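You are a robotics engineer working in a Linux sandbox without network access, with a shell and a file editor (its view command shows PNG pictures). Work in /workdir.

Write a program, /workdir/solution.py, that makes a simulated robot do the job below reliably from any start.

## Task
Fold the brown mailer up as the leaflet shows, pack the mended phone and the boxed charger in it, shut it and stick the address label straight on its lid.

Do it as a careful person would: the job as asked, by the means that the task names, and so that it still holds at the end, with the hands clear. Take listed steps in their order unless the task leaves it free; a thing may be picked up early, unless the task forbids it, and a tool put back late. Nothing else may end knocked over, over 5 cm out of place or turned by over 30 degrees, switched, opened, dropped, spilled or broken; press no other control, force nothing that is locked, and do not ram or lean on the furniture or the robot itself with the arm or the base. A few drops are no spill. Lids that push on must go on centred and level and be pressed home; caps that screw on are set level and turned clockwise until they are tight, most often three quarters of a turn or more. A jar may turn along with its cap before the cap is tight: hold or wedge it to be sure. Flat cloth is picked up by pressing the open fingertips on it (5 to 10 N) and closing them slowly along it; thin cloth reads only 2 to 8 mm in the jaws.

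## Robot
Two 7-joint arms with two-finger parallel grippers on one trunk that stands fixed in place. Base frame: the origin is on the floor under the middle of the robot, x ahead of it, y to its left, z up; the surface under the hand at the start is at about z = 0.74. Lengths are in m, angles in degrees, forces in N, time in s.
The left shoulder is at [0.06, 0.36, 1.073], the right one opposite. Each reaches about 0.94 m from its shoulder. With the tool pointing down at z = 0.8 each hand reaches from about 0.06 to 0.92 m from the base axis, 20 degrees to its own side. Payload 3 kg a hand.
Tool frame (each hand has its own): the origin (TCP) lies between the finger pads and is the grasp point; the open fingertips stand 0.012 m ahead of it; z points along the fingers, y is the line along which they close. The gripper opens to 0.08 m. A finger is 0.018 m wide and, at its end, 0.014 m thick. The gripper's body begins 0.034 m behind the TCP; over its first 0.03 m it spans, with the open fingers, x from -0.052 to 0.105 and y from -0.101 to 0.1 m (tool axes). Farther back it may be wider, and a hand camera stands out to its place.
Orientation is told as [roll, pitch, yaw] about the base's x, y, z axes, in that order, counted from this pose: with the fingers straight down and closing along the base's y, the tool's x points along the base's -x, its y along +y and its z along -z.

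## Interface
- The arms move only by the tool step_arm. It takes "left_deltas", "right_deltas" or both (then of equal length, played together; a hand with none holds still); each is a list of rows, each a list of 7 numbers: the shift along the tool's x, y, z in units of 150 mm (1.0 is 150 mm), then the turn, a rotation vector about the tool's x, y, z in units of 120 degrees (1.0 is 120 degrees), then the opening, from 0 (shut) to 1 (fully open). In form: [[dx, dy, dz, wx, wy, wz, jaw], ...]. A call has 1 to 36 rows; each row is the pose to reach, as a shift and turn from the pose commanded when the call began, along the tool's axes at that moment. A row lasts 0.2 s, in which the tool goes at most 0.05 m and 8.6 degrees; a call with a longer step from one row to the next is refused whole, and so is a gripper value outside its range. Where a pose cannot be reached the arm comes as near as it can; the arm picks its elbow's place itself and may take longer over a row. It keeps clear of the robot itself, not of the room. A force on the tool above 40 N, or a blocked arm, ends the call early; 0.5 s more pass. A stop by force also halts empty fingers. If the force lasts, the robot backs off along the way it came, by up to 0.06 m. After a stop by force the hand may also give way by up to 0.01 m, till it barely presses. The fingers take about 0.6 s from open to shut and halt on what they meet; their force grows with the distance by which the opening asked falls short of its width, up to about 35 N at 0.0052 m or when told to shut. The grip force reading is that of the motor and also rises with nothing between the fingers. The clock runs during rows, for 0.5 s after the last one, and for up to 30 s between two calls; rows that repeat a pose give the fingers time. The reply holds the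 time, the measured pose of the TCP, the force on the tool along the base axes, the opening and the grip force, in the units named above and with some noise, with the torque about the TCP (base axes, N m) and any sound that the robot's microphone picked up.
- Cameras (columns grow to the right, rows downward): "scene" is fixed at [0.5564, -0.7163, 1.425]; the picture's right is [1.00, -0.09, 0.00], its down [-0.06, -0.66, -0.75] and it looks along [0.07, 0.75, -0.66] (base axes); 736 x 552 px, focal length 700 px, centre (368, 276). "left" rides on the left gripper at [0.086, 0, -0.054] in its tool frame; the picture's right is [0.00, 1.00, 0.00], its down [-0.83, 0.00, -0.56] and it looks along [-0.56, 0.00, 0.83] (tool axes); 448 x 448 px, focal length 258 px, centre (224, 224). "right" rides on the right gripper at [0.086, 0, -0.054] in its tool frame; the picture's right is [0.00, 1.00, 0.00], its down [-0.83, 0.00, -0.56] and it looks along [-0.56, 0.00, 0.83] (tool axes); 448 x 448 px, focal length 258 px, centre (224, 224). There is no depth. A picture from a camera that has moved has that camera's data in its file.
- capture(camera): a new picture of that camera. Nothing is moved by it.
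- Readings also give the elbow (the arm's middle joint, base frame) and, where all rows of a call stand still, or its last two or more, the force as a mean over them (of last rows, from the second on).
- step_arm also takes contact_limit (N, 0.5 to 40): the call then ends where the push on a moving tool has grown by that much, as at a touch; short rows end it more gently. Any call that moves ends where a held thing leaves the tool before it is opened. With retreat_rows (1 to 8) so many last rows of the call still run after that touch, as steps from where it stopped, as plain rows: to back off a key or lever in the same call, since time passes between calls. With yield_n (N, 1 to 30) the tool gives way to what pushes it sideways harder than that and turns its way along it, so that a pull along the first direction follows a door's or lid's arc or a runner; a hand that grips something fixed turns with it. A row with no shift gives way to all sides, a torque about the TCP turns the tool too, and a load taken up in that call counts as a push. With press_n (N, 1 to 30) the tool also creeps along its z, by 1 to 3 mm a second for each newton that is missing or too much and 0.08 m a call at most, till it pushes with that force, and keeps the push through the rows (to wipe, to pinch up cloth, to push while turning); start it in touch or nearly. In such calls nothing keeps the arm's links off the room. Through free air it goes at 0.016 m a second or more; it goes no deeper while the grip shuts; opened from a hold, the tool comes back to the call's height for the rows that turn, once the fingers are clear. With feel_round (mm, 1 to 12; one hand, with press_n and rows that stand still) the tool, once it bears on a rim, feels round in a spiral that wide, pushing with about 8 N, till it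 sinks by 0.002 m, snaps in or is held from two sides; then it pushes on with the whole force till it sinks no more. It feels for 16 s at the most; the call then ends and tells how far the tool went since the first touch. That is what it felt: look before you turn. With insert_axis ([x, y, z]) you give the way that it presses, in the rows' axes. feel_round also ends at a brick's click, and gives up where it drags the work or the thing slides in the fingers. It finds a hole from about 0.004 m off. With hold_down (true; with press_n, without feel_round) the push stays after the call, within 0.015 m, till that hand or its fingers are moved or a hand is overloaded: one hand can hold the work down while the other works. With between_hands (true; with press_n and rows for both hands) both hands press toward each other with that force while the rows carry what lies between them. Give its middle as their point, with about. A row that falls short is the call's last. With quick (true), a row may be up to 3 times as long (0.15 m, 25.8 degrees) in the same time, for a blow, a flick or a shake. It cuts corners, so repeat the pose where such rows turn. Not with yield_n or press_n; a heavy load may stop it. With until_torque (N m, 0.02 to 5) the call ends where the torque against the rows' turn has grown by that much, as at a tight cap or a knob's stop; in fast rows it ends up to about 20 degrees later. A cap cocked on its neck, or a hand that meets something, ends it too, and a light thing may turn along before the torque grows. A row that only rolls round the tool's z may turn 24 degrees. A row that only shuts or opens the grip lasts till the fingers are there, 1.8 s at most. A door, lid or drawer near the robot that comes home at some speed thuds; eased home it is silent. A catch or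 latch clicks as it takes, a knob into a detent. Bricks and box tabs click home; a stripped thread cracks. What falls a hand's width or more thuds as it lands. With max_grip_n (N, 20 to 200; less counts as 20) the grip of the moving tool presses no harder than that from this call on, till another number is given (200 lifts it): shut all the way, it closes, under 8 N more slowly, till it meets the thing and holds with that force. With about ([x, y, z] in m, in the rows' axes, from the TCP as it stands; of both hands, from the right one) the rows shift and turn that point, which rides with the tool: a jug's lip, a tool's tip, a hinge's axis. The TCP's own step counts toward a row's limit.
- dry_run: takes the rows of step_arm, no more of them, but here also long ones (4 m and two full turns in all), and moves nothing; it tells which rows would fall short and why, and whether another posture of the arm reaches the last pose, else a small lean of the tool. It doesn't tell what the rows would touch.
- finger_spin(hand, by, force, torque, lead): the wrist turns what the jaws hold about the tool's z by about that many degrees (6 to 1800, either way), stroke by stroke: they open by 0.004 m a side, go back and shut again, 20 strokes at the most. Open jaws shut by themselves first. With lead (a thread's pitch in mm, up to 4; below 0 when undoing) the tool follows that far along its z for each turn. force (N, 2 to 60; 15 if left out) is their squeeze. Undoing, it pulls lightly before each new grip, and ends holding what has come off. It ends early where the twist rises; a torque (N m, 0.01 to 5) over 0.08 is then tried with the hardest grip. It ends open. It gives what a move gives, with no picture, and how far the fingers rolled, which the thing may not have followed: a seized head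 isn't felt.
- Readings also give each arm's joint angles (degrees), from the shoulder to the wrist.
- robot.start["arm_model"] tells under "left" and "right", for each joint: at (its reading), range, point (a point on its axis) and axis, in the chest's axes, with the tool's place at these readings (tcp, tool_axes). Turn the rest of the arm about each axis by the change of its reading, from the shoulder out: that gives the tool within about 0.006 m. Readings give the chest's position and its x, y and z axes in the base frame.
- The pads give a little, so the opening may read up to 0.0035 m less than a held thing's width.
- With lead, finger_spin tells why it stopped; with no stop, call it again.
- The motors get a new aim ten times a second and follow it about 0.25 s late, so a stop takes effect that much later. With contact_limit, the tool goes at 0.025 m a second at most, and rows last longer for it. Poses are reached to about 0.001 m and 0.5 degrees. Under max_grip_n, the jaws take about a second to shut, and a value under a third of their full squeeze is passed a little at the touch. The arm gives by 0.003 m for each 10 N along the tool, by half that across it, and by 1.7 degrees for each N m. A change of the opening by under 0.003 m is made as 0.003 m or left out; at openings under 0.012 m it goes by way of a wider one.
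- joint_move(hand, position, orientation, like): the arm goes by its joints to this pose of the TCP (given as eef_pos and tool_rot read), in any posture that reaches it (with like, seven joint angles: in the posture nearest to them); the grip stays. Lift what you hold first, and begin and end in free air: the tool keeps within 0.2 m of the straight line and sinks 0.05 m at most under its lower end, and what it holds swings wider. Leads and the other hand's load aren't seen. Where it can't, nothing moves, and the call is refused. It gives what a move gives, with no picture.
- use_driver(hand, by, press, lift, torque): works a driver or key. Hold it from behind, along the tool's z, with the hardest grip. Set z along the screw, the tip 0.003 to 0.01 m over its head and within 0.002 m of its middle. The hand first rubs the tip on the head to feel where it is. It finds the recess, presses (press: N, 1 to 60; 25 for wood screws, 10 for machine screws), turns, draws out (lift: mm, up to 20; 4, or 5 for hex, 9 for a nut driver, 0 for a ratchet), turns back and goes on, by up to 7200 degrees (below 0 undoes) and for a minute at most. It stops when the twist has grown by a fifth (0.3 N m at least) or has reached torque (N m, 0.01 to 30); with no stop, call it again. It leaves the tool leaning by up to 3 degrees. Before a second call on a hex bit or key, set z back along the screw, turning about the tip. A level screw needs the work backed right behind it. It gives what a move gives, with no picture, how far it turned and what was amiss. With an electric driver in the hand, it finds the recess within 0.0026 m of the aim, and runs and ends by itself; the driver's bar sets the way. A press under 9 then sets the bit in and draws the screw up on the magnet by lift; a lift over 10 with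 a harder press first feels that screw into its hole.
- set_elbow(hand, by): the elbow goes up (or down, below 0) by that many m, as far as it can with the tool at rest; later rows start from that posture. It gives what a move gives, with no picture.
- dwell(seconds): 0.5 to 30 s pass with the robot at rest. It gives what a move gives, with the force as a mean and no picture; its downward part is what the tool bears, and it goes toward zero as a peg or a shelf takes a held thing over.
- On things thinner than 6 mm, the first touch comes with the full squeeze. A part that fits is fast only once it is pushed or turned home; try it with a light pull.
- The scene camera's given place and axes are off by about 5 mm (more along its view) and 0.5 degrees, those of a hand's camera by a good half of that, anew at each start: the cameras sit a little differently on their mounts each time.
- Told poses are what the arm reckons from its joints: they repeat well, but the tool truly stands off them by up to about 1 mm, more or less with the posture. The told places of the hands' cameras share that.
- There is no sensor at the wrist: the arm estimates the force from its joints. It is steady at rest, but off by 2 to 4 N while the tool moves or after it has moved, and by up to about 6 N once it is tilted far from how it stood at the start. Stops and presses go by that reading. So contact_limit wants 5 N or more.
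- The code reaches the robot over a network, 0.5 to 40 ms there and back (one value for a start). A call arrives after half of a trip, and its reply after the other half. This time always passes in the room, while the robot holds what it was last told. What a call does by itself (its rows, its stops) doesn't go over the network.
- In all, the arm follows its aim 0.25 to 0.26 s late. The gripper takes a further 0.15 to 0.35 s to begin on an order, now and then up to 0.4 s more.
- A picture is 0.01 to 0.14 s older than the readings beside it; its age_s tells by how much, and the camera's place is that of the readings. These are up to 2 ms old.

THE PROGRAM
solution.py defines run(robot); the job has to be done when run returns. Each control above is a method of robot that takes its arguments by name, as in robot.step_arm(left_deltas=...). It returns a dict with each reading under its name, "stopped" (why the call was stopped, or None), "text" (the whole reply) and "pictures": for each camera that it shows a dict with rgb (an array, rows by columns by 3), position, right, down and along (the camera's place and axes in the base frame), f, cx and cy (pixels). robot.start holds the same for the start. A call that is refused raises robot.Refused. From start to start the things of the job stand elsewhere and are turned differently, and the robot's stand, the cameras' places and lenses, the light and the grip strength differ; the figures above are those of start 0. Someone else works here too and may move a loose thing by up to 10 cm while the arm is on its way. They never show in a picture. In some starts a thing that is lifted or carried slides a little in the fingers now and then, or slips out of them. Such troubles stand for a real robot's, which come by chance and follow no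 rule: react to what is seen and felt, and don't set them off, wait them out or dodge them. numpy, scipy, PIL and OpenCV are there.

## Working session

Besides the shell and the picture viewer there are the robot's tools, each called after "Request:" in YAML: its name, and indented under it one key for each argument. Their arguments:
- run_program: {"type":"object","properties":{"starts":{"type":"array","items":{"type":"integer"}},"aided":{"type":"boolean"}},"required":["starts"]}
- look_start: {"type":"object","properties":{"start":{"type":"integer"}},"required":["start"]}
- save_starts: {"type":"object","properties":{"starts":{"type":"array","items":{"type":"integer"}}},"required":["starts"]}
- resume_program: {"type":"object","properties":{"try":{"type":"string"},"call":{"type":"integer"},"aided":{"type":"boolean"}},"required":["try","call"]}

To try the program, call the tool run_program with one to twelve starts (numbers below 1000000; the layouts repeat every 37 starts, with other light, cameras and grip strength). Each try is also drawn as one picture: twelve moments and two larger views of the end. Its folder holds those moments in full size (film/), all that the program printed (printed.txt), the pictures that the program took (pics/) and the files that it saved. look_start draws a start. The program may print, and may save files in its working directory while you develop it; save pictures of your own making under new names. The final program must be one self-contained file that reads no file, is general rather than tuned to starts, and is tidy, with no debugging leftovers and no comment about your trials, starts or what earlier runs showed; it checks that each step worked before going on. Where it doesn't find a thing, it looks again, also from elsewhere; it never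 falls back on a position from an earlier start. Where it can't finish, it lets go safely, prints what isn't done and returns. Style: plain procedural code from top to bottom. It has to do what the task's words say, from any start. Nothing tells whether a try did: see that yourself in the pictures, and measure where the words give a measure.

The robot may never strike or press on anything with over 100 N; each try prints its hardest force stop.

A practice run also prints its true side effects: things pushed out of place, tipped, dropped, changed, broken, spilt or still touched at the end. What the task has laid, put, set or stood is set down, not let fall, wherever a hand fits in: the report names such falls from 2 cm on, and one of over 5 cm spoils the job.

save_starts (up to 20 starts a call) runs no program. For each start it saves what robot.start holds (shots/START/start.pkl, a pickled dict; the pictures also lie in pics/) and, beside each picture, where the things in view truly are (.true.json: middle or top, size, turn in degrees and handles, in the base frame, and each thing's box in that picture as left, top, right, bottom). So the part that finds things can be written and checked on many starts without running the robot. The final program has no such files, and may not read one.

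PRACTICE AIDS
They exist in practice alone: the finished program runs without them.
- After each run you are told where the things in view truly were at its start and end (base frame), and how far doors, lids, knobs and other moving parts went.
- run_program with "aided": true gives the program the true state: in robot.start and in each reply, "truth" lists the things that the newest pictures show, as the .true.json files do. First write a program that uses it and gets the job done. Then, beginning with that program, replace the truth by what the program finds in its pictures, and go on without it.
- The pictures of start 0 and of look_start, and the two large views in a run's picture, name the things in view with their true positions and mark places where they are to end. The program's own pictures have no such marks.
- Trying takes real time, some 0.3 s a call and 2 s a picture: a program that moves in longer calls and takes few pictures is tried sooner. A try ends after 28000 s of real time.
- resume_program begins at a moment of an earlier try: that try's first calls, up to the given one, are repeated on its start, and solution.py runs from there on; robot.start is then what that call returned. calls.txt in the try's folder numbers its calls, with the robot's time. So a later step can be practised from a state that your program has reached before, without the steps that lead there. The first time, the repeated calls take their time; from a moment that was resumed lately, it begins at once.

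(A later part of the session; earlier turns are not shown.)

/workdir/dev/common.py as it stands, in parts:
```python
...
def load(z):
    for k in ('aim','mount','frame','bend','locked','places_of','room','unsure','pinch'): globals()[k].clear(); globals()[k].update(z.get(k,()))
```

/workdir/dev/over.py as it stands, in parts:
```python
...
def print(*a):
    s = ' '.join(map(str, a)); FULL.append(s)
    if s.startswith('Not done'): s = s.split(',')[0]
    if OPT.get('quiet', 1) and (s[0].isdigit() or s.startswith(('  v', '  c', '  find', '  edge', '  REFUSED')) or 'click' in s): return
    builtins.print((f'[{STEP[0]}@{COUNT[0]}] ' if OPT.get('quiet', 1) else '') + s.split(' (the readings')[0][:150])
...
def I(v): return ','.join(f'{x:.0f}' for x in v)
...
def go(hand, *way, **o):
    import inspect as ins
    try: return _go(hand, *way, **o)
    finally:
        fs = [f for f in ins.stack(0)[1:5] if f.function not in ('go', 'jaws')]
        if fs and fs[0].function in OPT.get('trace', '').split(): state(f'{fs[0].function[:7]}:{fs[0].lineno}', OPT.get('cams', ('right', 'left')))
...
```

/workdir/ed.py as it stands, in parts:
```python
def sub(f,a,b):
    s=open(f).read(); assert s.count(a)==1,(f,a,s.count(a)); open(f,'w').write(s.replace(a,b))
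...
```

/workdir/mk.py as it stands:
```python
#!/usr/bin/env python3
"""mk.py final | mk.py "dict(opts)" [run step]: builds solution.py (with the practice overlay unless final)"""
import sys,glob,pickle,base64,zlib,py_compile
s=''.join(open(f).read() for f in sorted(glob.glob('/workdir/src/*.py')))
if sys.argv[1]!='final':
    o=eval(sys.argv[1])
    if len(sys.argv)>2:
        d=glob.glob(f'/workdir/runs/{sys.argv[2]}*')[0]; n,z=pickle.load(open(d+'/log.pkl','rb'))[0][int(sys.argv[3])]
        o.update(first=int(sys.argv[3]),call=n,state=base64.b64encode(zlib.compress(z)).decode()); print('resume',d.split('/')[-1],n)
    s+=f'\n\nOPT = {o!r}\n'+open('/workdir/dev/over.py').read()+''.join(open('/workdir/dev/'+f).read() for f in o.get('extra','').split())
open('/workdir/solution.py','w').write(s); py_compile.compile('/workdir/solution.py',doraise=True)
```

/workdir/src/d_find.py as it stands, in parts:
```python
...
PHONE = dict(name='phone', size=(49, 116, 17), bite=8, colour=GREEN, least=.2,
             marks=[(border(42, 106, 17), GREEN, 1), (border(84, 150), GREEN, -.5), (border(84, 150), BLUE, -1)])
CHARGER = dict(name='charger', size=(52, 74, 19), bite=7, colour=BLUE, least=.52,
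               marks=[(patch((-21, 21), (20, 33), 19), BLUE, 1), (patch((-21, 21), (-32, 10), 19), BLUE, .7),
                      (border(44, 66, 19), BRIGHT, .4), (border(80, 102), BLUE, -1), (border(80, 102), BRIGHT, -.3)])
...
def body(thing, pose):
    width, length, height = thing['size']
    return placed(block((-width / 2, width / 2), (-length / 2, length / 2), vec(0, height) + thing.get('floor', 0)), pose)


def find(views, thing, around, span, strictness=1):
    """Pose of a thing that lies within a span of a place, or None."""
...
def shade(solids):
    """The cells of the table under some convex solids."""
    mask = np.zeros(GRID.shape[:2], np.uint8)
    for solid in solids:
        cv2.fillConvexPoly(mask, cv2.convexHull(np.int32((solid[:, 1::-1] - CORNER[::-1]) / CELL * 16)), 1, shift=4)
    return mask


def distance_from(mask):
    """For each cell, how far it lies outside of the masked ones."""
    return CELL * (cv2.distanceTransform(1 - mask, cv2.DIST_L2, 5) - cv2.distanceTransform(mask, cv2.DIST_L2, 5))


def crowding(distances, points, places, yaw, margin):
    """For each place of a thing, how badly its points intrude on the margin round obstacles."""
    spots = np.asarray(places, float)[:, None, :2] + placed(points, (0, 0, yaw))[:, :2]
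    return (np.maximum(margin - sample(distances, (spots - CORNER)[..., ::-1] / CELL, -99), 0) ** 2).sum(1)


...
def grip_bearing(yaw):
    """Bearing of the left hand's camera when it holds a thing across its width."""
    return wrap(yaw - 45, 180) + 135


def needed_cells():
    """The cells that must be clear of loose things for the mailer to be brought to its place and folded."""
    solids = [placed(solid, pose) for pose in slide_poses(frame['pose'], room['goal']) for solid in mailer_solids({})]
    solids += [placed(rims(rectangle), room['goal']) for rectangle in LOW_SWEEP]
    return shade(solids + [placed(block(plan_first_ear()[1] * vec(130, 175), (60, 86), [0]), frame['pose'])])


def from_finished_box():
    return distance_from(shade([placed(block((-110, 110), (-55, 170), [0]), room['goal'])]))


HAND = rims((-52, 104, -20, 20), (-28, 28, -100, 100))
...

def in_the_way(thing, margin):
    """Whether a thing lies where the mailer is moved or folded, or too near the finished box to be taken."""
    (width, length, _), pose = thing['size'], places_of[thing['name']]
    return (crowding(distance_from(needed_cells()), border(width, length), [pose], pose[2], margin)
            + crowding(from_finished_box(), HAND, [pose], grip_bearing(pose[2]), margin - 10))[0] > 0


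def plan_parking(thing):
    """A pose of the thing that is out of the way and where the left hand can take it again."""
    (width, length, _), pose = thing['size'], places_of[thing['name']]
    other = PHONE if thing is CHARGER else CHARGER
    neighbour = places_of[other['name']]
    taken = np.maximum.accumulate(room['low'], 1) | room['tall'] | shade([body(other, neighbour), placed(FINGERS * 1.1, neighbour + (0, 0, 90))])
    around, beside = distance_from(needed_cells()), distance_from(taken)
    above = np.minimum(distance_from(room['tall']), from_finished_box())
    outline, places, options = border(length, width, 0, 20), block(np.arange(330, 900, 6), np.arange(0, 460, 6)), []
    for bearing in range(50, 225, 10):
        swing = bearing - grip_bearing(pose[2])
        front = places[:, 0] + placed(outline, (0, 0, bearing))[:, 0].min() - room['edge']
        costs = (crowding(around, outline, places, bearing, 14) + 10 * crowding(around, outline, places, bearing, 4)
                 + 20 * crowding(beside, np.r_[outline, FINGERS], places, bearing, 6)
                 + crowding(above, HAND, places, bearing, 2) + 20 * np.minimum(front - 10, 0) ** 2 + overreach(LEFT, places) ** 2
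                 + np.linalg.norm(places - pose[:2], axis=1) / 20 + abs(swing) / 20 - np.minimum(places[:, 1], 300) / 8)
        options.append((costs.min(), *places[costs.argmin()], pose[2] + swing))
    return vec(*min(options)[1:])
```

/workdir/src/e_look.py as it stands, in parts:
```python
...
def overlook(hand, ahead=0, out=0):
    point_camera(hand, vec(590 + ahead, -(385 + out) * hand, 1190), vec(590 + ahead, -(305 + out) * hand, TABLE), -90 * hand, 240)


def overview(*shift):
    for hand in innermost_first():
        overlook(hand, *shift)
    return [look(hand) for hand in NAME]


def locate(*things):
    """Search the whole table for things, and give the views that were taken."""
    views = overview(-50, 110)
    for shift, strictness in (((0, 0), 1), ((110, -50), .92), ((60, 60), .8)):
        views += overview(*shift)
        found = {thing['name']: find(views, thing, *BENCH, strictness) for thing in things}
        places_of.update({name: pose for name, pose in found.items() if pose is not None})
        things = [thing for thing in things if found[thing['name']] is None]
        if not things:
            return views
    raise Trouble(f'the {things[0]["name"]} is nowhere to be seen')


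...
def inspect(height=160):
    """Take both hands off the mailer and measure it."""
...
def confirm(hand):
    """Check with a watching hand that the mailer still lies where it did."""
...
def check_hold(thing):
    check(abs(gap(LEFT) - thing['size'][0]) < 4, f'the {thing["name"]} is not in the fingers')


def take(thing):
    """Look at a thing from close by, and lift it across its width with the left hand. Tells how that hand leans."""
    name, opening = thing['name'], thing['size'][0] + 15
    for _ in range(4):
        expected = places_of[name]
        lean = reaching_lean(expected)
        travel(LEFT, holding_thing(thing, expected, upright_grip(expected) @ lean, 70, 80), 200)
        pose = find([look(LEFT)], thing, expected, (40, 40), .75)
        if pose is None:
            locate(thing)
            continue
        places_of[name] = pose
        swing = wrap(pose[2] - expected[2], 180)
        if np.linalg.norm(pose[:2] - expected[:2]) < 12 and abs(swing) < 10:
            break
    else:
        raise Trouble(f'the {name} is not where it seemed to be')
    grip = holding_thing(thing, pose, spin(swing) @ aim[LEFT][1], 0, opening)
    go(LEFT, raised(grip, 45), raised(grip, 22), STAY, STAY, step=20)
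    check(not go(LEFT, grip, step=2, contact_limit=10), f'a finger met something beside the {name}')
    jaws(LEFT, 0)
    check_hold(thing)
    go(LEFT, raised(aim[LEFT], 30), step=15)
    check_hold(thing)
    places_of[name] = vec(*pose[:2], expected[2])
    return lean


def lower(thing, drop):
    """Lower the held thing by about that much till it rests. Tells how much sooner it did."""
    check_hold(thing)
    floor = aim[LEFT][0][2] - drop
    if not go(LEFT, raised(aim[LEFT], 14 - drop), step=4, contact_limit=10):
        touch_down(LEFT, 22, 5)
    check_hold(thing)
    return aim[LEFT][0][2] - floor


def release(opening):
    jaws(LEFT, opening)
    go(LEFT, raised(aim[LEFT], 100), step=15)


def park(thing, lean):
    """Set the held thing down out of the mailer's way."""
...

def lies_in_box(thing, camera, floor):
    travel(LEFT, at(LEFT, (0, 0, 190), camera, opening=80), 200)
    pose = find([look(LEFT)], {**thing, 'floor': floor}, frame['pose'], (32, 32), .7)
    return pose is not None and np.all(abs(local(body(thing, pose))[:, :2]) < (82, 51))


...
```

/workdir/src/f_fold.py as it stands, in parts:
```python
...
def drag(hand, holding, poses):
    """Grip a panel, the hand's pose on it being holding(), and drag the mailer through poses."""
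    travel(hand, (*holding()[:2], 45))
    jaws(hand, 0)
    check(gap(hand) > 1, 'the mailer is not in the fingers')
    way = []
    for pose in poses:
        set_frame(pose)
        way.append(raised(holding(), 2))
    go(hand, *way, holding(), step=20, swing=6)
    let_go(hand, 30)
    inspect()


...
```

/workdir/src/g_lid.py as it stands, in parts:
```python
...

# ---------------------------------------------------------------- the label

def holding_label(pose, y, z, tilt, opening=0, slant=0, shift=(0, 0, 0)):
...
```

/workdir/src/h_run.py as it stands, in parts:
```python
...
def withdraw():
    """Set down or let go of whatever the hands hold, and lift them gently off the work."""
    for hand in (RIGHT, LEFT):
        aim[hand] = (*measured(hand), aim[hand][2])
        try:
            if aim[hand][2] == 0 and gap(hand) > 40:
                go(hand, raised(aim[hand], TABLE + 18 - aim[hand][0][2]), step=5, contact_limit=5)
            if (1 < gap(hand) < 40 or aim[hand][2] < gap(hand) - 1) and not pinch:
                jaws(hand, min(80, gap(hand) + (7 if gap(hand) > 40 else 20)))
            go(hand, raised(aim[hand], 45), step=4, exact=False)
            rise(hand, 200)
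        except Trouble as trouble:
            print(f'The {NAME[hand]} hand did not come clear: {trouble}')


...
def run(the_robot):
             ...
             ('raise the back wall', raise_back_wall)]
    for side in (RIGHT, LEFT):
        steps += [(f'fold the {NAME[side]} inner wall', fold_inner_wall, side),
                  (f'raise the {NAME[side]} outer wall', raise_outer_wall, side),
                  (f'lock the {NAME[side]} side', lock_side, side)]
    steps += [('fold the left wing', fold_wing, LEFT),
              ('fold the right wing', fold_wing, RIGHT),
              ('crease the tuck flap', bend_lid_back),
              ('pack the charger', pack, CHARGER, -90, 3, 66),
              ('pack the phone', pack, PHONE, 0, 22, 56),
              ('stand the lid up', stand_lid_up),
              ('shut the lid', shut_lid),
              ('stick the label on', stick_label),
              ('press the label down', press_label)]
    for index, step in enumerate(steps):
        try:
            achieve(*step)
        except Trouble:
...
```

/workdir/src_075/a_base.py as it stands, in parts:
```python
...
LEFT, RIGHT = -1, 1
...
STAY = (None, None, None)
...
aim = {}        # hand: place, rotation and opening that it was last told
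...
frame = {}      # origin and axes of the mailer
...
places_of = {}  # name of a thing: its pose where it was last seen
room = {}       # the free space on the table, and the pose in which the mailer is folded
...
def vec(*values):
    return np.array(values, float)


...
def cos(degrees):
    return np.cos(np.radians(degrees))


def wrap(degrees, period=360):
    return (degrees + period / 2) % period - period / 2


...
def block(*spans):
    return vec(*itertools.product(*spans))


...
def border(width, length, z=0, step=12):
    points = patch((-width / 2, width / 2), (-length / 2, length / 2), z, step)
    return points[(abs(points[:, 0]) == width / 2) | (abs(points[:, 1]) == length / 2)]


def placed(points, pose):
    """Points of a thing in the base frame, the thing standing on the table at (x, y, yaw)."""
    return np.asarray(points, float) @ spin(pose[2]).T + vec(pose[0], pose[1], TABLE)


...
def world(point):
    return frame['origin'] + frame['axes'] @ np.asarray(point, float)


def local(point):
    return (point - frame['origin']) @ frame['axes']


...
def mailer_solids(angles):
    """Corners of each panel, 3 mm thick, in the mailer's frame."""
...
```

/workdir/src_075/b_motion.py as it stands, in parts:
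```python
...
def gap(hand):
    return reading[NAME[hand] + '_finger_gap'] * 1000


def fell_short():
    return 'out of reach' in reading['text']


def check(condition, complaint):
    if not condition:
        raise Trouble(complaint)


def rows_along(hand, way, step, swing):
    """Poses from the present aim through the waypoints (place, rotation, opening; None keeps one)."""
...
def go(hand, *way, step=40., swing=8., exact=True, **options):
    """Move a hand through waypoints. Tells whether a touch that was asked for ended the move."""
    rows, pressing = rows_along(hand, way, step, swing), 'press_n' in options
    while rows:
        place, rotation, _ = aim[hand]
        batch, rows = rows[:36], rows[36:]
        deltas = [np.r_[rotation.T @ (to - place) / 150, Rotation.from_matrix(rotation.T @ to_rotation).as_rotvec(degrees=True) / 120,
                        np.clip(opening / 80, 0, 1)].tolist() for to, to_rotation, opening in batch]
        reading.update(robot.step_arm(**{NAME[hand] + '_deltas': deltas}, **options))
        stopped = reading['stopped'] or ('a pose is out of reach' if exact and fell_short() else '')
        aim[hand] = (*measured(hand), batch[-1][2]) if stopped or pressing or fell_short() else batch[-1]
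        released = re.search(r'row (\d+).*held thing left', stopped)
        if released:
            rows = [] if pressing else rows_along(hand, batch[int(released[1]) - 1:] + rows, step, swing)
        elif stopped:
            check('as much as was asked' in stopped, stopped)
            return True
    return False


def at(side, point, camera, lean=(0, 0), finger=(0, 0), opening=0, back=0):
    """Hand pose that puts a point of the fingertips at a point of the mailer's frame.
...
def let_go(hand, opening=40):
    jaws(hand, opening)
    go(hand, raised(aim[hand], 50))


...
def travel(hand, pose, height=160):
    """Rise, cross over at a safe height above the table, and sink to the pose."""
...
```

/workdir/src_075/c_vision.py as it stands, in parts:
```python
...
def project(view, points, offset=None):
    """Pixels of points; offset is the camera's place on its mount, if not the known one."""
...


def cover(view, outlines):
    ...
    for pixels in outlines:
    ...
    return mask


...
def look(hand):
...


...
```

```bash
cd /workdir; sed -n '1,110p' src/c_vision.py; cat dev/x_inj.py
```

```text
# ---------------------------------------------------------------- pictures

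def robot_solids():
    """Rough shapes of both hands and forearms in the base frame."""
    solids = []
    for hand in NAME:
        place, rotation = measured(hand)
        parts = [block((-32, 32), (-103, 103), (-36, -100)), block((-54, 0), (-20, 20), (-40, -80))]
        for side in NAME:
            inner = gap(hand) / 2
            parts.append(np.r_[block((-10, 10), side * (inner + vec(-1, 15)), (13, -7)),
                               block((-11, 11), side * (inner + vec(4, 26)), (-23, -36))])
        parts += [block((20, 110), (-20, 20), (-40, -100)), block((-60, 60), (-60, 90), (-100, -260))]
        solids += [part @ rotation.T + place for part in parts]
        bulk = block(*[(-70, 70)] * 3)
        solids.append(np.r_[bulk + place - 210 * rotation[:, 2], bulk + vec(*reading[NAME[hand] + '_elbow']) * 1000])
    return solids


def project(view, points, offset=None):
    """Pixels of points; offset is the camera's place on its mount, if not the known one."""
    offset = mount[view['hand']] if offset is None else offset
    seen = ((points - view['position']) @ view['axes'] - offset[:3]) @ turn(offset[3:], 1)
    return view['centre'] + view['f'] * seen[..., :2] / np.maximum(seen[..., 2:], 10)


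def cover(view, outlines):
    mask = np.zeros(view['logs'].shape[:2], np.uint8)
    for pixels in outlines:
        cv2.fillConvexPoly(mask, cv2.convexHull(np.int32(pixels * 16)), 1, shift=4)
    return mask


def sample(image, pixels, outside=0):
    spots = np.float32(pixels).reshape(-1, pixels.shape[-2], 2)
    values = [cv2.remap(image, spots[row:row + 30000], None, cv2.INTER_LINEAR, borderValue=outside)
              for row in range(0, len(spots), 30000)]
    return np.concatenate(values).reshape(pixels.shape[:-1] + image.shape[2:])


def make_view(hand, picture):
    view = dict(hand=hand, position=vec(*picture['position']) * 1000, f=picture['f'],
                centre=vec(picture['cx'], picture['cy']) - .5,
                axes=np.column_stack([picture['right'], picture['down'], picture['along']]),
                logs=np.log(cv2.GaussianBlur(np.float32(picture['rgb']), (0, 0), .8) + 6))
    solids = robot_solids()
    own = solids[:4] if hand == LEFT else solids[7:11]
    other = solids[7:] if hand == LEFT else solids[:7]
    ahead = [solid for solid in own + other if ((solid - view['position']) @ view['axes'][:, 2] > 10).any()]
    view['hidden'] = cv2.dilate(cover(view, [project(view, solid) for solid in ahead]), np.ones((13, 13), np.uint8))
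    return view


def look(hand):
    return make_view(hand, robot.capture(camera=NAME[hand])['pictures'][NAME[hand]])


BROWN, GREEN, BLUE = (1, -.3, -.7), (-1, 1.3, -.3), (-.7, -.3, 1)
BRIGHT, DARK = (0, 0, 1), (-.5, 0, 0)


def tint(view, colour):
    """How strongly each pixel has a colour. Ratios of the channels keep shadows out of it."""
    return view['logs'] @ np.float32(colour)


def edge_offsets(view, image, outlines, reach):
    """Find the picture's edges near the rim of a set of convex outlines.

    Gives for each sampled point of the rim: the two corners that it lies between, its share of the
    way, the outward normal, how far out the edge lies and how strong it is.
    """
    pixels, mask = np.concatenate(outlines), cover(view, outlines)
    points, first = [], 0
    for outline in outlines:
        hull = first + cv2.convexHull(np.float32(outline), returnPoints=False).ravel()
        for a, b in zip(hull, np.roll(hull, -1)):
            length = min(np.linalg.norm(pixels[b] - pixels[a]), 600)
            points += [(a, b, step / length) for step in np.arange(3, length - 2, 4)]
        first += len(outline)
    a, b, share = vec(*points).reshape(-1, 3).T
    a, b = a.astype(int), b.astype(int)
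    along = pixels[b] - pixels[a]
    normal = along[:, ::-1] * (1, -1) / np.linalg.norm(along, axis=1, keepdims=True)
    steps = np.arange(-reach - 2, reach + 2.1, .5)
    lines = (pixels[a] + share[:, None] * along)[:, None] + steps[:, None] * normal[:, None]
    keep = ~sample(mask, lines[:, (steps >= 2) & (steps <= 5)]).any(1) & ~sample(view['hidden'], lines, 1).any(1)
    profile = sample(image, lines)[keep]
    drop = (profile[:, :-6] + profile[:, 1:-5] + profile[:, 2:-4] - profile[:, 4:-2] - profile[:, 5:-1] - profile[:, 6:]) / 3
    best = np.argmax(drop[:, 1:-1] * (1 - .5 * (steps[4:-4] / reach) ** 2), 1) + 1
    before, peak, after = (drop[np.arange(len(best)), best + shift] for shift in (-1, 0, 1))
    offset = steps[best + 3] + np.clip(.25 * (after - before) / np.maximum(2 * peak - before - after, 1e-6), -.5, .5)
    return a[keep], b[keep], share[keep], normal[keep], offset, peak


def fit(views, colour, outlines_of, guess, spread, reaches=(10, 7, 5, 3, 3, 3)):
    """Adjust a model's values till its outline lies on the edges of the things of that colour.

    outlines_of(values) gives the outlines in each view. Tells the values and the share of the rim that was found.
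    """
    values, images = vec(*guess), [tint(view, colour) for view in views]
    for reach in reaches:
        outlines = outlines_of(values)
        nudged = [outlines_of(values + nudge) for nudge in np.eye(len(values)) * .05]
        slopes, offsets, strengths = [], [], []
        for index, view in enumerate(views):
            a, b, share, normal, offset, strength = edge_offsets(view, images[index], outlines[index], reach)
            moves = (np.stack([np.concatenate(other[index]) for other in nudged]) - np.concatenate(outlines[index])) / .05

DONE = set()
_pth = press_tab_home
def press_tab_home(side):
    if side in DONE: return _pth(side)
    DONE.add(side)
    for opening, newtons in ((11, 12), (11, 20))[:1 + (side == LEFT)]: go(side, *[(None, None, opening)] * 8, press_n=newtons, hold_down=True)
    aim[-side] = (*measured(-side), aim[-side][2]); go(-side, raised(aim[-side], .5)); go(side, (None, None, 0), STAY)
    raise Trouble('injected')
_drag = drag
def drag(hand, holding, poses):
    b = frame['pose']; _drag(hand, holding, poses)
    if STEP[0] > 3: print('  drag from', wrap(b - room['goal']), 'to', wrap(frame['pose'] - room['goal']), 'fwa %.0f' % bend['front wall'])
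```

```bash
cd /workdir; sed -n '110,190p' src/c_vision.py; sed -n 1,40p dev/vt.py; grep -n "verify({'front wall'\|def lock_side" -B1 -A1 src/f_fold.py | head -30
```

```text
            moves = (np.stack([np.concatenate(other[index]) for other in nudged]) - np.concatenate(outlines[index])) / .05
            slopes.append(((moves[:, a] + share[:, None] * (moves[:, b] - moves[:, a])) * normal).sum(2).T)
            offsets.append(offset)
            strengths.append(strength)
        slopes, offsets, strengths = map(np.concatenate, (slopes, offsets, strengths))
        if len(offsets) < 12:
            return values, 0.
        trust, step = np.clip(strengths / .05 - .5, 0, 1), np.zeros(len(values))
        for _ in range(6):
            weights = .25 * trust / (1 + ((offsets - slopes @ step) / (reach / 4)) ** 2) ** 2
            step = np.linalg.solve(slopes.T * weights @ slopes + np.diag(1 / vec(*spread) ** 2),
                                   slopes.T @ (weights * offsets) + (guess - values) / vec(*spread) ** 2)
        values += step
    return values, np.mean((trust > .3) & (abs(offsets - slopes @ step) < 1.5))


def search(views, marks, around, span, step, yaws):
    """The pose near a place at which a thing's marks show best, and how well they show.

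    Each mark is (points of the thing, colour, weight). Points that no view shows count as nothing.
    """
    layers = []
    for points, colour, weight in marks:
        images = [tint(view, colour) for view in views]
        layers.append([np.dstack([np.clip(image - np.percentile(image[view['hidden'] == 0], 35), 0, .5), image * 0 + 1])
                       * np.float32(1 - view['hidden'])[..., None] for view, image in zip(views, images)])
    for _ in range(2):
        places = block(*[middle + np.arange(-(reach // step), reach // step + 1) * step for middle, reach in zip(around, span)], [0])
        scores = np.zeros((len(yaws), len(places)))
        for (points, _, weight), images in zip(marks, layers):
            for index, yaw in enumerate(yaws):
                spots = places[:, None] + placed(points, (0, 0, yaw))
                sums = sum(sample(image, project(view, spots)) for view, image in zip(views, images))
                scores[index] += weight * (sums[..., 0] / np.maximum(sums[..., 1], 1)).mean(1)
        yaw, place = np.unravel_index(scores.argmax(), scores.shape)
        pose = vec(*places[place, :2], yaws[yaw])
        around, span, step = pose, (1.5 * step, 1.5 * step), step / 4
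        yaws = pose[2] + (yaws[1] - yaws[0]) * np.linspace(-1, 1, 9)
    return pose, scores.max()


def best_cover(views, colour, solids_of, values, expected):
    """Of some values of a model, the one at which its solids cover the colour in the views best."""
    scores = -abs(values - expected) / 20
    for view in views:
        def covered(value):
            return cover(view, [project(view, solid) for solid in solids_of(value)])
        image, clear, mask = tint(view, colour), view['hidden'] == 0, covered(expected)
        ring = cv2.dilate(mask, np.ones((31, 31), np.uint8)) - mask
        if (mask * clear).any() and (ring * clear).any():
            inside, outside = np.percentile(image[clear & (mask > 0)], 35), np.median(image[clear & (ring > 0)])
            image = np.clip(image - (inside + outside) / 2, -.1, .1) * clear
            scores += [(image * covered(value)).sum() for value in values]
    return float(values[scores.argmax()])
"""offline vision tests"""
import pickle,sys,time,glob
for f in ('a_base','b_motion','c_vision','d_find','e_look'): exec(compile(open(f'/workdir/src/{f}.py').read(),f,'exec'))
np.set_printoptions(precision=2,suppress=True,linewidth=200)
def measured(hand):
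    return np.array(reading[NAME[hand] + '_eef_pos']) * 1000, Rotation.from_euler('xyz', reading[NAME[hand] + '_tool_rot'], degrees=True).as_matrix() @ DOWN
def gap(hand): return reading[NAME[hand] + '_finger_gap'] * 1000
for h in NAME: mount[h]=np.zeros(6)
def load(path):
    V=[];T={}
    for s in pickle.load(open(path,'rb')):
        reading.update(s['reading']); v=make_view(s['hand'],s['picture']); v['rgb']=s['picture']['rgb']; v['tag']=s['tag']; v['truth']={t['name']:t for t in s['truth'] or []}; V.append(v)
        for k,t in v['truth'].items(): T.setdefault(k,t)
    return V,T
def run_views(name,keep=lambda l:True):
    import json
    d=glob.glob(f'/workdir/runs/{name}')[0]; L=pickle.load(open(d+'/log.pkl','rb'))[1]; V=[]
    F=[f for f in sorted(glob.glob(d+'/pics/*.png'),key=lambda f:int(f.split('/')[-1].split('_')[0])) if '/000_' not in f]
    if len(F)>len(L):
        k=[i for i,f in enumerate(F) if 'scene' in f][:(len(F)-len(L))//3]; F=[f for i,f in enumerate(F) if not any(0<=i-j<3 for j in k)]
    F=[f for f in F if 'scene' not in f]
    for l,f in zip([l for l in L if l['cam']!='scene'],F):
        assert l['cam'] in f,(l['cam'],f)
        if not keep(l): continue
        p=json.load(open(f[:-3]+'json')); p['rgb']=cv2.imread(f)[...,::-1].copy(); reading.update(l['reading'])
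        v=make_view(LEFT if l['cam']=='left' else RIGHT,p); v.update(rgb=p['rgb'],log=l,truth={t['name']:t for t in l['truth'] or []}); V.append(v)
    return V
def restore(v):
    l=v['log']; mount.update(l['mount']); bend.clear(); bend.update(l['bend']); locked.clear(); locked.update(l['locked']); reading.update(l['reading'])
    if l['frame'] is not None: set_frame(l['frame'])
def start_views(n):
    sys.path.insert(0,'/workdir/dev'); from maps import things
    S=pickle.load(open(f'/workdir/shots/{n}/start.pkl','rb')); reading.update(S); V=[make_view(h,S['pictures'][NAME[h]]) for h in NAME]
    for v in V: v['rgb']=S['pictures'][NAME[v['hand']]]['rgb']
    return V,things(n)
def tp(t): return vec(t['centre'][0]*1000,t['centre'][1]*1000,t['yaw'])
def draw(v,outl,k=1,col=(0,255,255)):
    im=cv2.resize(v['rgb'],None,fx=k,fy=k,interpolation=cv2.INTER_CUBIC); hd=cv2.resize(v['hidden'],None,fx=k,fy=k)>0; im[hd]=im[hd]*.6+(80,0,0)
    for o in outl: cv2.polylines(im,[cv2.convexHull(np.int32(((o+.5)*k-.5)*16))],1,col,1,cv2.LINE_AA,4)
    return im
126-    kink(RIGHT, before_front_wall, 58, feel_table(RIGHT, before_front_wall, 67), bite=6)
127:    verify({'front wall': 35}, 20)
128-
--
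144-    bend.update({('front ear', side): -38 for side in NAME})
145:    verify({'front wall': 94}, 14)
146-
--
329-
330:def lock_side(side):
331-    if bend['outer wall', side] < 82:
```

```bash
cd /workdir; cat > dev/t_slide.py <<'E'
import sys,pickle,glob,numpy as np
out=[]
for d in sorted(glob.glob('/workdir/runs/0[678]*_start*')):
    try: S,L,C=pickle.load(open(d+'/log.pkl','rb'))
    except Exception: continue
    seq=[]
    for k,kind,r in C:
        g=r['left_finger_gap']*1000
        if 45<g<54 and r['left_finger_force']>12: seq.append((k,r['left_eef_pos'][2]*1000-740,g))
        else:
            if len(seq)>3:
                step=max(s for s in S if S[s][0]<seq[0][0])
                out.append((step,round(seq[-1][1]-seq[0][1]),d.split('/')[-1],round(seq[0][2],1),round(seq[-1][2],1)))
            seq=[]
import collections
for st in sorted({o[0] for o in out}):
    print(st,sorted(collections.Counter(o[1] for o in out if o[0]==st).items()))
print([o for o in out if abs(o[3]-o[4])>.5])
E
python3 dev/t_slide.py
```

```text
1 [(-1, 1), (0, 132), (1, 2), (4, 3), (5, 1), (17, 1), (19, 2)]
19 [(0, 3), (2, 2), (3, 45), (4, 16), (6, 2), (9, 2), (10, 1)]
20 [(6, 1), (12, 1), (21, 2), (22, 57), (23, 2), (25, 2), (27, 3), (28, 1)]
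[]
```

```bash
cd /workdir; cat >> dev/t_slide.py <<'E'
print([o[:3] for o in out if abs(o[1]-{1:0,19:3,20:22}[o[0]])>2])
E
python3 dev/t_slide.py | tail -1
```

```text
[(19, 0, '060_start2'), (1, 4, '061_start28'), (20, 12, '063_start28'), (20, 6, '064_start28'), (19, 6, '065_start22'), (20, 25, '066_start33'), (1, 19, '066_start5'), (20, 28, '066_start7'), (1, 4, '067_start10'), (19, 9, '067_start12'), (20, 27, '067_start16'), (1, 4, '067_start8'), (19, 10, '068_start13'), (1, 5, '068_start15'), (20, 25, '068_start23'), (20, 27, '068_start24'), (19, 6, '069_start28'), (20, 27, '069_start28'), (19, 0, '069_start30'), (19, 0, '069_start32'), (19, 9, '076_start56'), (1, 17, '077_start96'), (1, 19, '077_start96')]
```

```bash
cd /workdir; cat ed.py; cat > /tmp/e.py <<'E'
from ed import *
sub(B,'''def fell_short():''','''def carrying(hand):
    return aim[hand][2] == 0 and gap(hand) > 40


def fell_short():''')
sub(B,'''    rows, pressing = rows_along(hand, way, step, swing), 'press_n' in options
''','''    rows, pressing, laden = rows_along(hand, way, step, swing), 'press_n' in options, carrying(hand)
''')
sub(B,'''        if released:
''','''        if released and not laden:
''')
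sub(H,'''if aim[hand][2] == 0 and gap(hand) > 40:''','''if carrying(hand):''')
sub(H,'''pack, CHARGER, -90, 3, 66)''','''pack, CHARGER)''')
sub(H,'''pack, PHONE, 0, 22, 56)''','''pack, PHONE)''')
sub(D,'''def from_finished_box():
    return distance_from(shade([placed(block((-110, 110), (-55, 170), [0]), room['goal'])]))
''','''def from_box(pose):
    return distance_from(shade([placed(block((-110, 110), (-55, 170), [0]), pose)]))
''')
sub(D,'''def in_the_way(thing, margin):
''','''def near_box(thing, box, margin=-12):
    """Whether the hand that takes a thing would meet the open box, that standing at this pose."""
    pose = places_of[thing['name']]
    return crowding(from_box(box), HAND, [pose], grip_bearing(pose[2]), margin)[0] > 0


def in_the_way(thing, margin):
''')
sub(D,'''    return (crowding(distance_from(needed_cells()), border(width, length), [pose], pose[2], margin)
            + crowding(from_finished_box(), HAND, [pose], grip_bearing(pose[2]), margin - 10))[0] > 0
''','''    return (crowding(distance_from(needed_cells()), border(width, length), [pose], pose[2], margin)[0] > 0
            or near_box(thing, room['goal'], margin - 10))
''')
sub(D,'''from_finished_box())''','''from_box(room['goal']))''')
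sub(E,'''        views += overview(*shift)
''','''        views += overview(*shift)
        for view in views if locked else ():
            view['hidden'] |= cover(view, [project(view, placed(solid, frame['pose'])) for solid in mailer_solids(bend)])
''')
sub(E,'''        expected = places_of[name]
''','''        check(not (locked and near_box(thing, frame['pose'])), f'the {name} lies too near the box')
        expected = places_of[name]
''')
sub(E,'''till it rests. Tells how much sooner it did."""
    check_hold(thing)
    floor = aim[LEFT][0][2] - drop
''','''till it rests."""
    check_hold(thing)
''')
sub(E,'''    return aim[LEFT][0][2] - floor
''','')
s=open(E).read(); s=s[:s.index('def lies_in_box')].rstrip()+'\n'; open(E,'w').write(s)
sub(F,'''def drag(hand, holding, poses):''','''def drag(hand, holding, poses, height=160):''')
sub(F,'''    travel(hand, (*holding()[:2], 45))
''','''    travel(hand, (*holding()[:2], 45), height)
''')
sub(F,'''    let_go(hand, 30)
    inspect()
''','''    let_go(hand, 30)
    inspect(height)
''')
sub(G,'''# ---------------------------------------------------------------- the label
''','''# ---------------------------------------------------------------- packing

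# thing: bearing of the hand's camera, height at which it rests, (X, height) at which it comes in over the rim, opening that frees it
PACKING = {'charger': (-90, 3, (36, 74), 66), 'phone': (0, 22, (0, 70), 56)}


def move_box(pose):
    overlook(LEFT)
    drag(RIGHT, lambda: at(RIGHT, (40, -52, 44), 0), [frame['pose'], pose], 240)
    check(np.linalg.norm((frame['pose'] - pose)[:2]) < 25, 'the box does not slide along')


def fetch_out(thing):
    """Where a thing lies too near the box to be taken: draw the box aside, park the thing and put the box back."""
    if near_box(thing, frame['pose']):
        room['aside'] = True
        move_box(vec(*placed((140, -50, 0), room['goal'])[:2], room['goal'][2]))
    if room.get('aside'):
        overlook(RIGHT)
        park(thing, take(thing))
        move_box(room['goal'])
        room['aside'] = False


def lies_in_box(thing):
    camera, floor, *_ = PACKING[thing['name']]
    overlook(RIGHT)
    travel(LEFT, at(LEFT, (0, 0, 190), camera, opening=80), 200)
    pose = find([look(LEFT)], {**thing, 'floor': floor}, frame['pose'], (48, 48), .7)
    return pose is not None and np.all(abs(local(body(thing, pose))[:, :2]) < (85, 53))


def carry_in(thing):
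    """Carry the held thing low over the table to the box, lift it over the rim and set it down."""
    camera, floor, (entry, over), opening = PACKING[thing['name']]
    def holding(x, y, z):
        return at(LEFT, (x, y, z + thing['size'][2] - thing['bite']), camera)
    lane, clear = 175 + 40 * abs(frame['axes'][:, 0] @ aim[LEFT][1][:, 1]), -8 - 37 * cos(camera)
    beside = holding(lane, clear, 30)
    past_lid = world(np.minimum(local(aim[LEFT][0]), (-lane, 230, 99)))
    go(LEFT, (past_lid, None, 0), (beside[0], None, 0), beside, step=25)
    places_of[thing['name']] = frame['pose']
    check_hold(thing)
    confirm(RIGHT)
    go(LEFT, holding(lane, clear, over), holding(entry, clear, over), holding(entry, 0, over), *[STAY] * (entry == 0),
       holding(entry, 0, 50), holding(0, 0, 46), step=25)
    lower(thing, 46 - floor)
    release(opening)


def pack(thing):
    if np.array_equal(places_of[thing['name']], frame['pose']):
        pass


# ---------------------------------------------------------------- the label
''')
E
grep -n "pack\b\|lies_in_box" src/*.py | head; ls src
```

```text
def sub(f,a,b):
    s=open(f).read(); assert s.count(a)==1,(f,a,s.count(a)); open(f,'w').write(s.replace(a,b))
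def cut(f,a,b,new):
    s=open(f).read(); assert s.count(a)==1,(f,a,s.count(a)); i=s.index(a); j=s.index(b,i+1) if b else len(s); open(f,'w').write(s[:i]+new+s[j:])
A,B,C,D,E,F,G,H=['/workdir/src/'+n+'.py' for n in 'a_base b_motion c_vision d_find e_look f_fold g_lid h_run'.split()]; O='/workdir/dev/over.py'
src/a_base.py:1:"""Fold the mailer, pack the phone and the charger, shut the lid and stick the label on it.
src/e_look.py:188:def lies_in_box(thing, camera, floor):
src/e_look.py:194:def pack(thing, camera, floor, opening):
src/e_look.py:202:    if np.linalg.norm(places_of[name][:2] - frame['pose'][:2]) > 60 or not lies_in_box(thing, camera, floor):
src/e_look.py:222:        check(lies_in_box(thing, camera, floor), f'the {name} does not lie in the box')
src/h_run.py:59:              ('pack the charger', pack, CHARGER, -90, 3, 66),
src/h_run.py:60:              ('pack the phone', pack, PHONE, 0, 22, 56),
a_base.py
b_motion.py
c_vision.py
d_find.py
e_look.py
f_fold.py
g_lid.py
h_run.py
```

```bash
cd /workdir; python3 - <<'E'
s=open('/tmp/e.py').read()
s=s[:s.index("sub(G,'''# ----")]
exec(s)
open('/workdir/src/fz_pack.py','w').write('''

# ---------------------------------------------------------------- packing

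# thing: bearing of the hand's camera, height at which it rests, (X, Z) at which it comes in over the rim, opening that frees it
PACKING = {'charger': (-90, 3, (36, 74), 66), 'phone': (0, 22, (0, 70), 56)}


def move_box(pose):
    overlook(LEFT)
    drag(RIGHT, lambda: at(RIGHT, (40, -52, 44), 0), [frame['pose'], pose], 240)
    check(np.linalg.norm((frame['pose'] - pose)[:2]) < 25, 'the box does not slide along')


def fetch_out(thing):
    """Where a thing lies too near the box to be taken: draw the box aside, park the thing and put the box back."""
    if near_box(thing, frame['pose']):
        room['aside'] = True
        move_box(vec(*placed((140, -50, 0), room['goal'])[:2], room['goal'][2]))
    if room.get('aside'):
        overlook(RIGHT)
        park(thing, take(thing))
        move_box(room['goal'])
        room['aside'] = False


def lies_in_box(thing):
    camera, floor, *_ = PACKING[thing['name']]
    travel(LEFT, at(LEFT, (0, 0, 190), camera, opening=80), 200)
    pose = find([look(LEFT)], {**thing, 'floor': floor}, frame['pose'], (48, 48), .7)
    return pose is not None and np.all(abs(local(body(thing, pose))[:, :2]) < (85, 53))


def carry_in(thing):
    """Carry the held thing low over the table to the box, lift it over the rim and set it down inside."""
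    camera, floor, (entry, over), opening = PACKING[thing['name']]
    def holding(x, y, z):
        return at(LEFT, (x, y, z + thing['size'][2] - thing['bite']), camera)
    lane, clear = 175 + 40 * abs(frame['axes'][:, 0] @ aim[LEFT][1][:, 1]), -8 - 37 * cos(camera)
    beside = holding(lane, clear, 30)
    past_lid = world(np.minimum(local(aim[LEFT][0]), (-lane, 230, 99)))
    go(LEFT, (past_lid, None, 0), (beside[0], None, 0), beside, step=25)
    places_of[thing['name']] = frame['pose']
    check_hold(thing)
    confirm(RIGHT)
    go(LEFT, holding(lane, clear, over), holding(entry, clear, over), holding(entry, 0, over), holding(entry, 0, 50), holding(0, 0, 46), step=25)
    lower(thing, 46 - floor)
    release(opening)


def pack(thing):
    if np.linalg.norm((places_of[thing['name']] - frame['pose'])[:2]) < 60:
        overlook(RIGHT)
        if lies_in_box(thing):
            return inspect(240)
        locate(thing)
    fetch_out(thing)
    overlook(RIGHT)
    lean = take(thing)
    if lean[2, 2] < cos(2):
        park(thing, lean)
        take(thing)
    carry_in(thing)
    check(lies_in_box(thing), f'the {thing["name"]} does not lie in the box')
    inspect(240)
''')
E
sed -i "s/'\]\]; O=/']]; O=/" ed.py; echo "P='/workdir/src/fz_pack.py'" >> ed.py
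grep -n "locked" src/*.py | head -20; grep -n "from_finished_box" src/*.py dev/*.py | head; ls runs | grep -E "^(076|077|081)"  | tr '\n' ' '
```

```text
src/a_base.py:25:locked = set()  # panels that can no longer move
src/d_find.py:61:    loose = [panel for panel in angles if panel not in locked]
src/d_find.py:88:        if 'back wall' in bend and 'back wall' not in locked:
src/e_look.py:29:        for view in views if locked else ():
src/e_look.py:122:        check(not (locked and near_box(thing, frame['pose'])), f'the {name} lies too near the box')
src/f_fold.py:320:    unsure.update({'back wall', ('outer wall', side), ('wall top', side), ('inner wall', side)} - locked)
src/f_fold.py:335:    locked.update(fixed)
076_start43 076_start44 076_start48 076_start56 076_start62 076_start68 077_start102 077_start108 077_start75 077_start79 077_start80 077_start83 077_start89 077_start91 077_start93 077_start96 077_start98 077_start99 081_start102 081_start80 081_start89 081_start96 
```

```bash
cd /workdir; python3 - <<'E'
from ed import *
sub(E,"for view in views if locked else ():","for view in views if 'tuck' in bend else ():")
sub(E,"check(not (locked and near_box(thing, frame['pose']))","check(not ('tuck' in bend and near_box(thing, frame['pose']))")
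open('dev/x_box.py','w').write('''
_move_box = move_box
def move_box(pose):
    try: _move_box(pose)
    finally: print('  box moved, off by', wrap(frame['pose'] - pose), 'things', [I(local(placed((0, 0, 0), places_of[n]))[:2]) for n in ('charger', 'phone')])
''')
E
./mk.py "dict(strict=8,hush=1,extra='x_box.py')"
```

```text
(no output)
```

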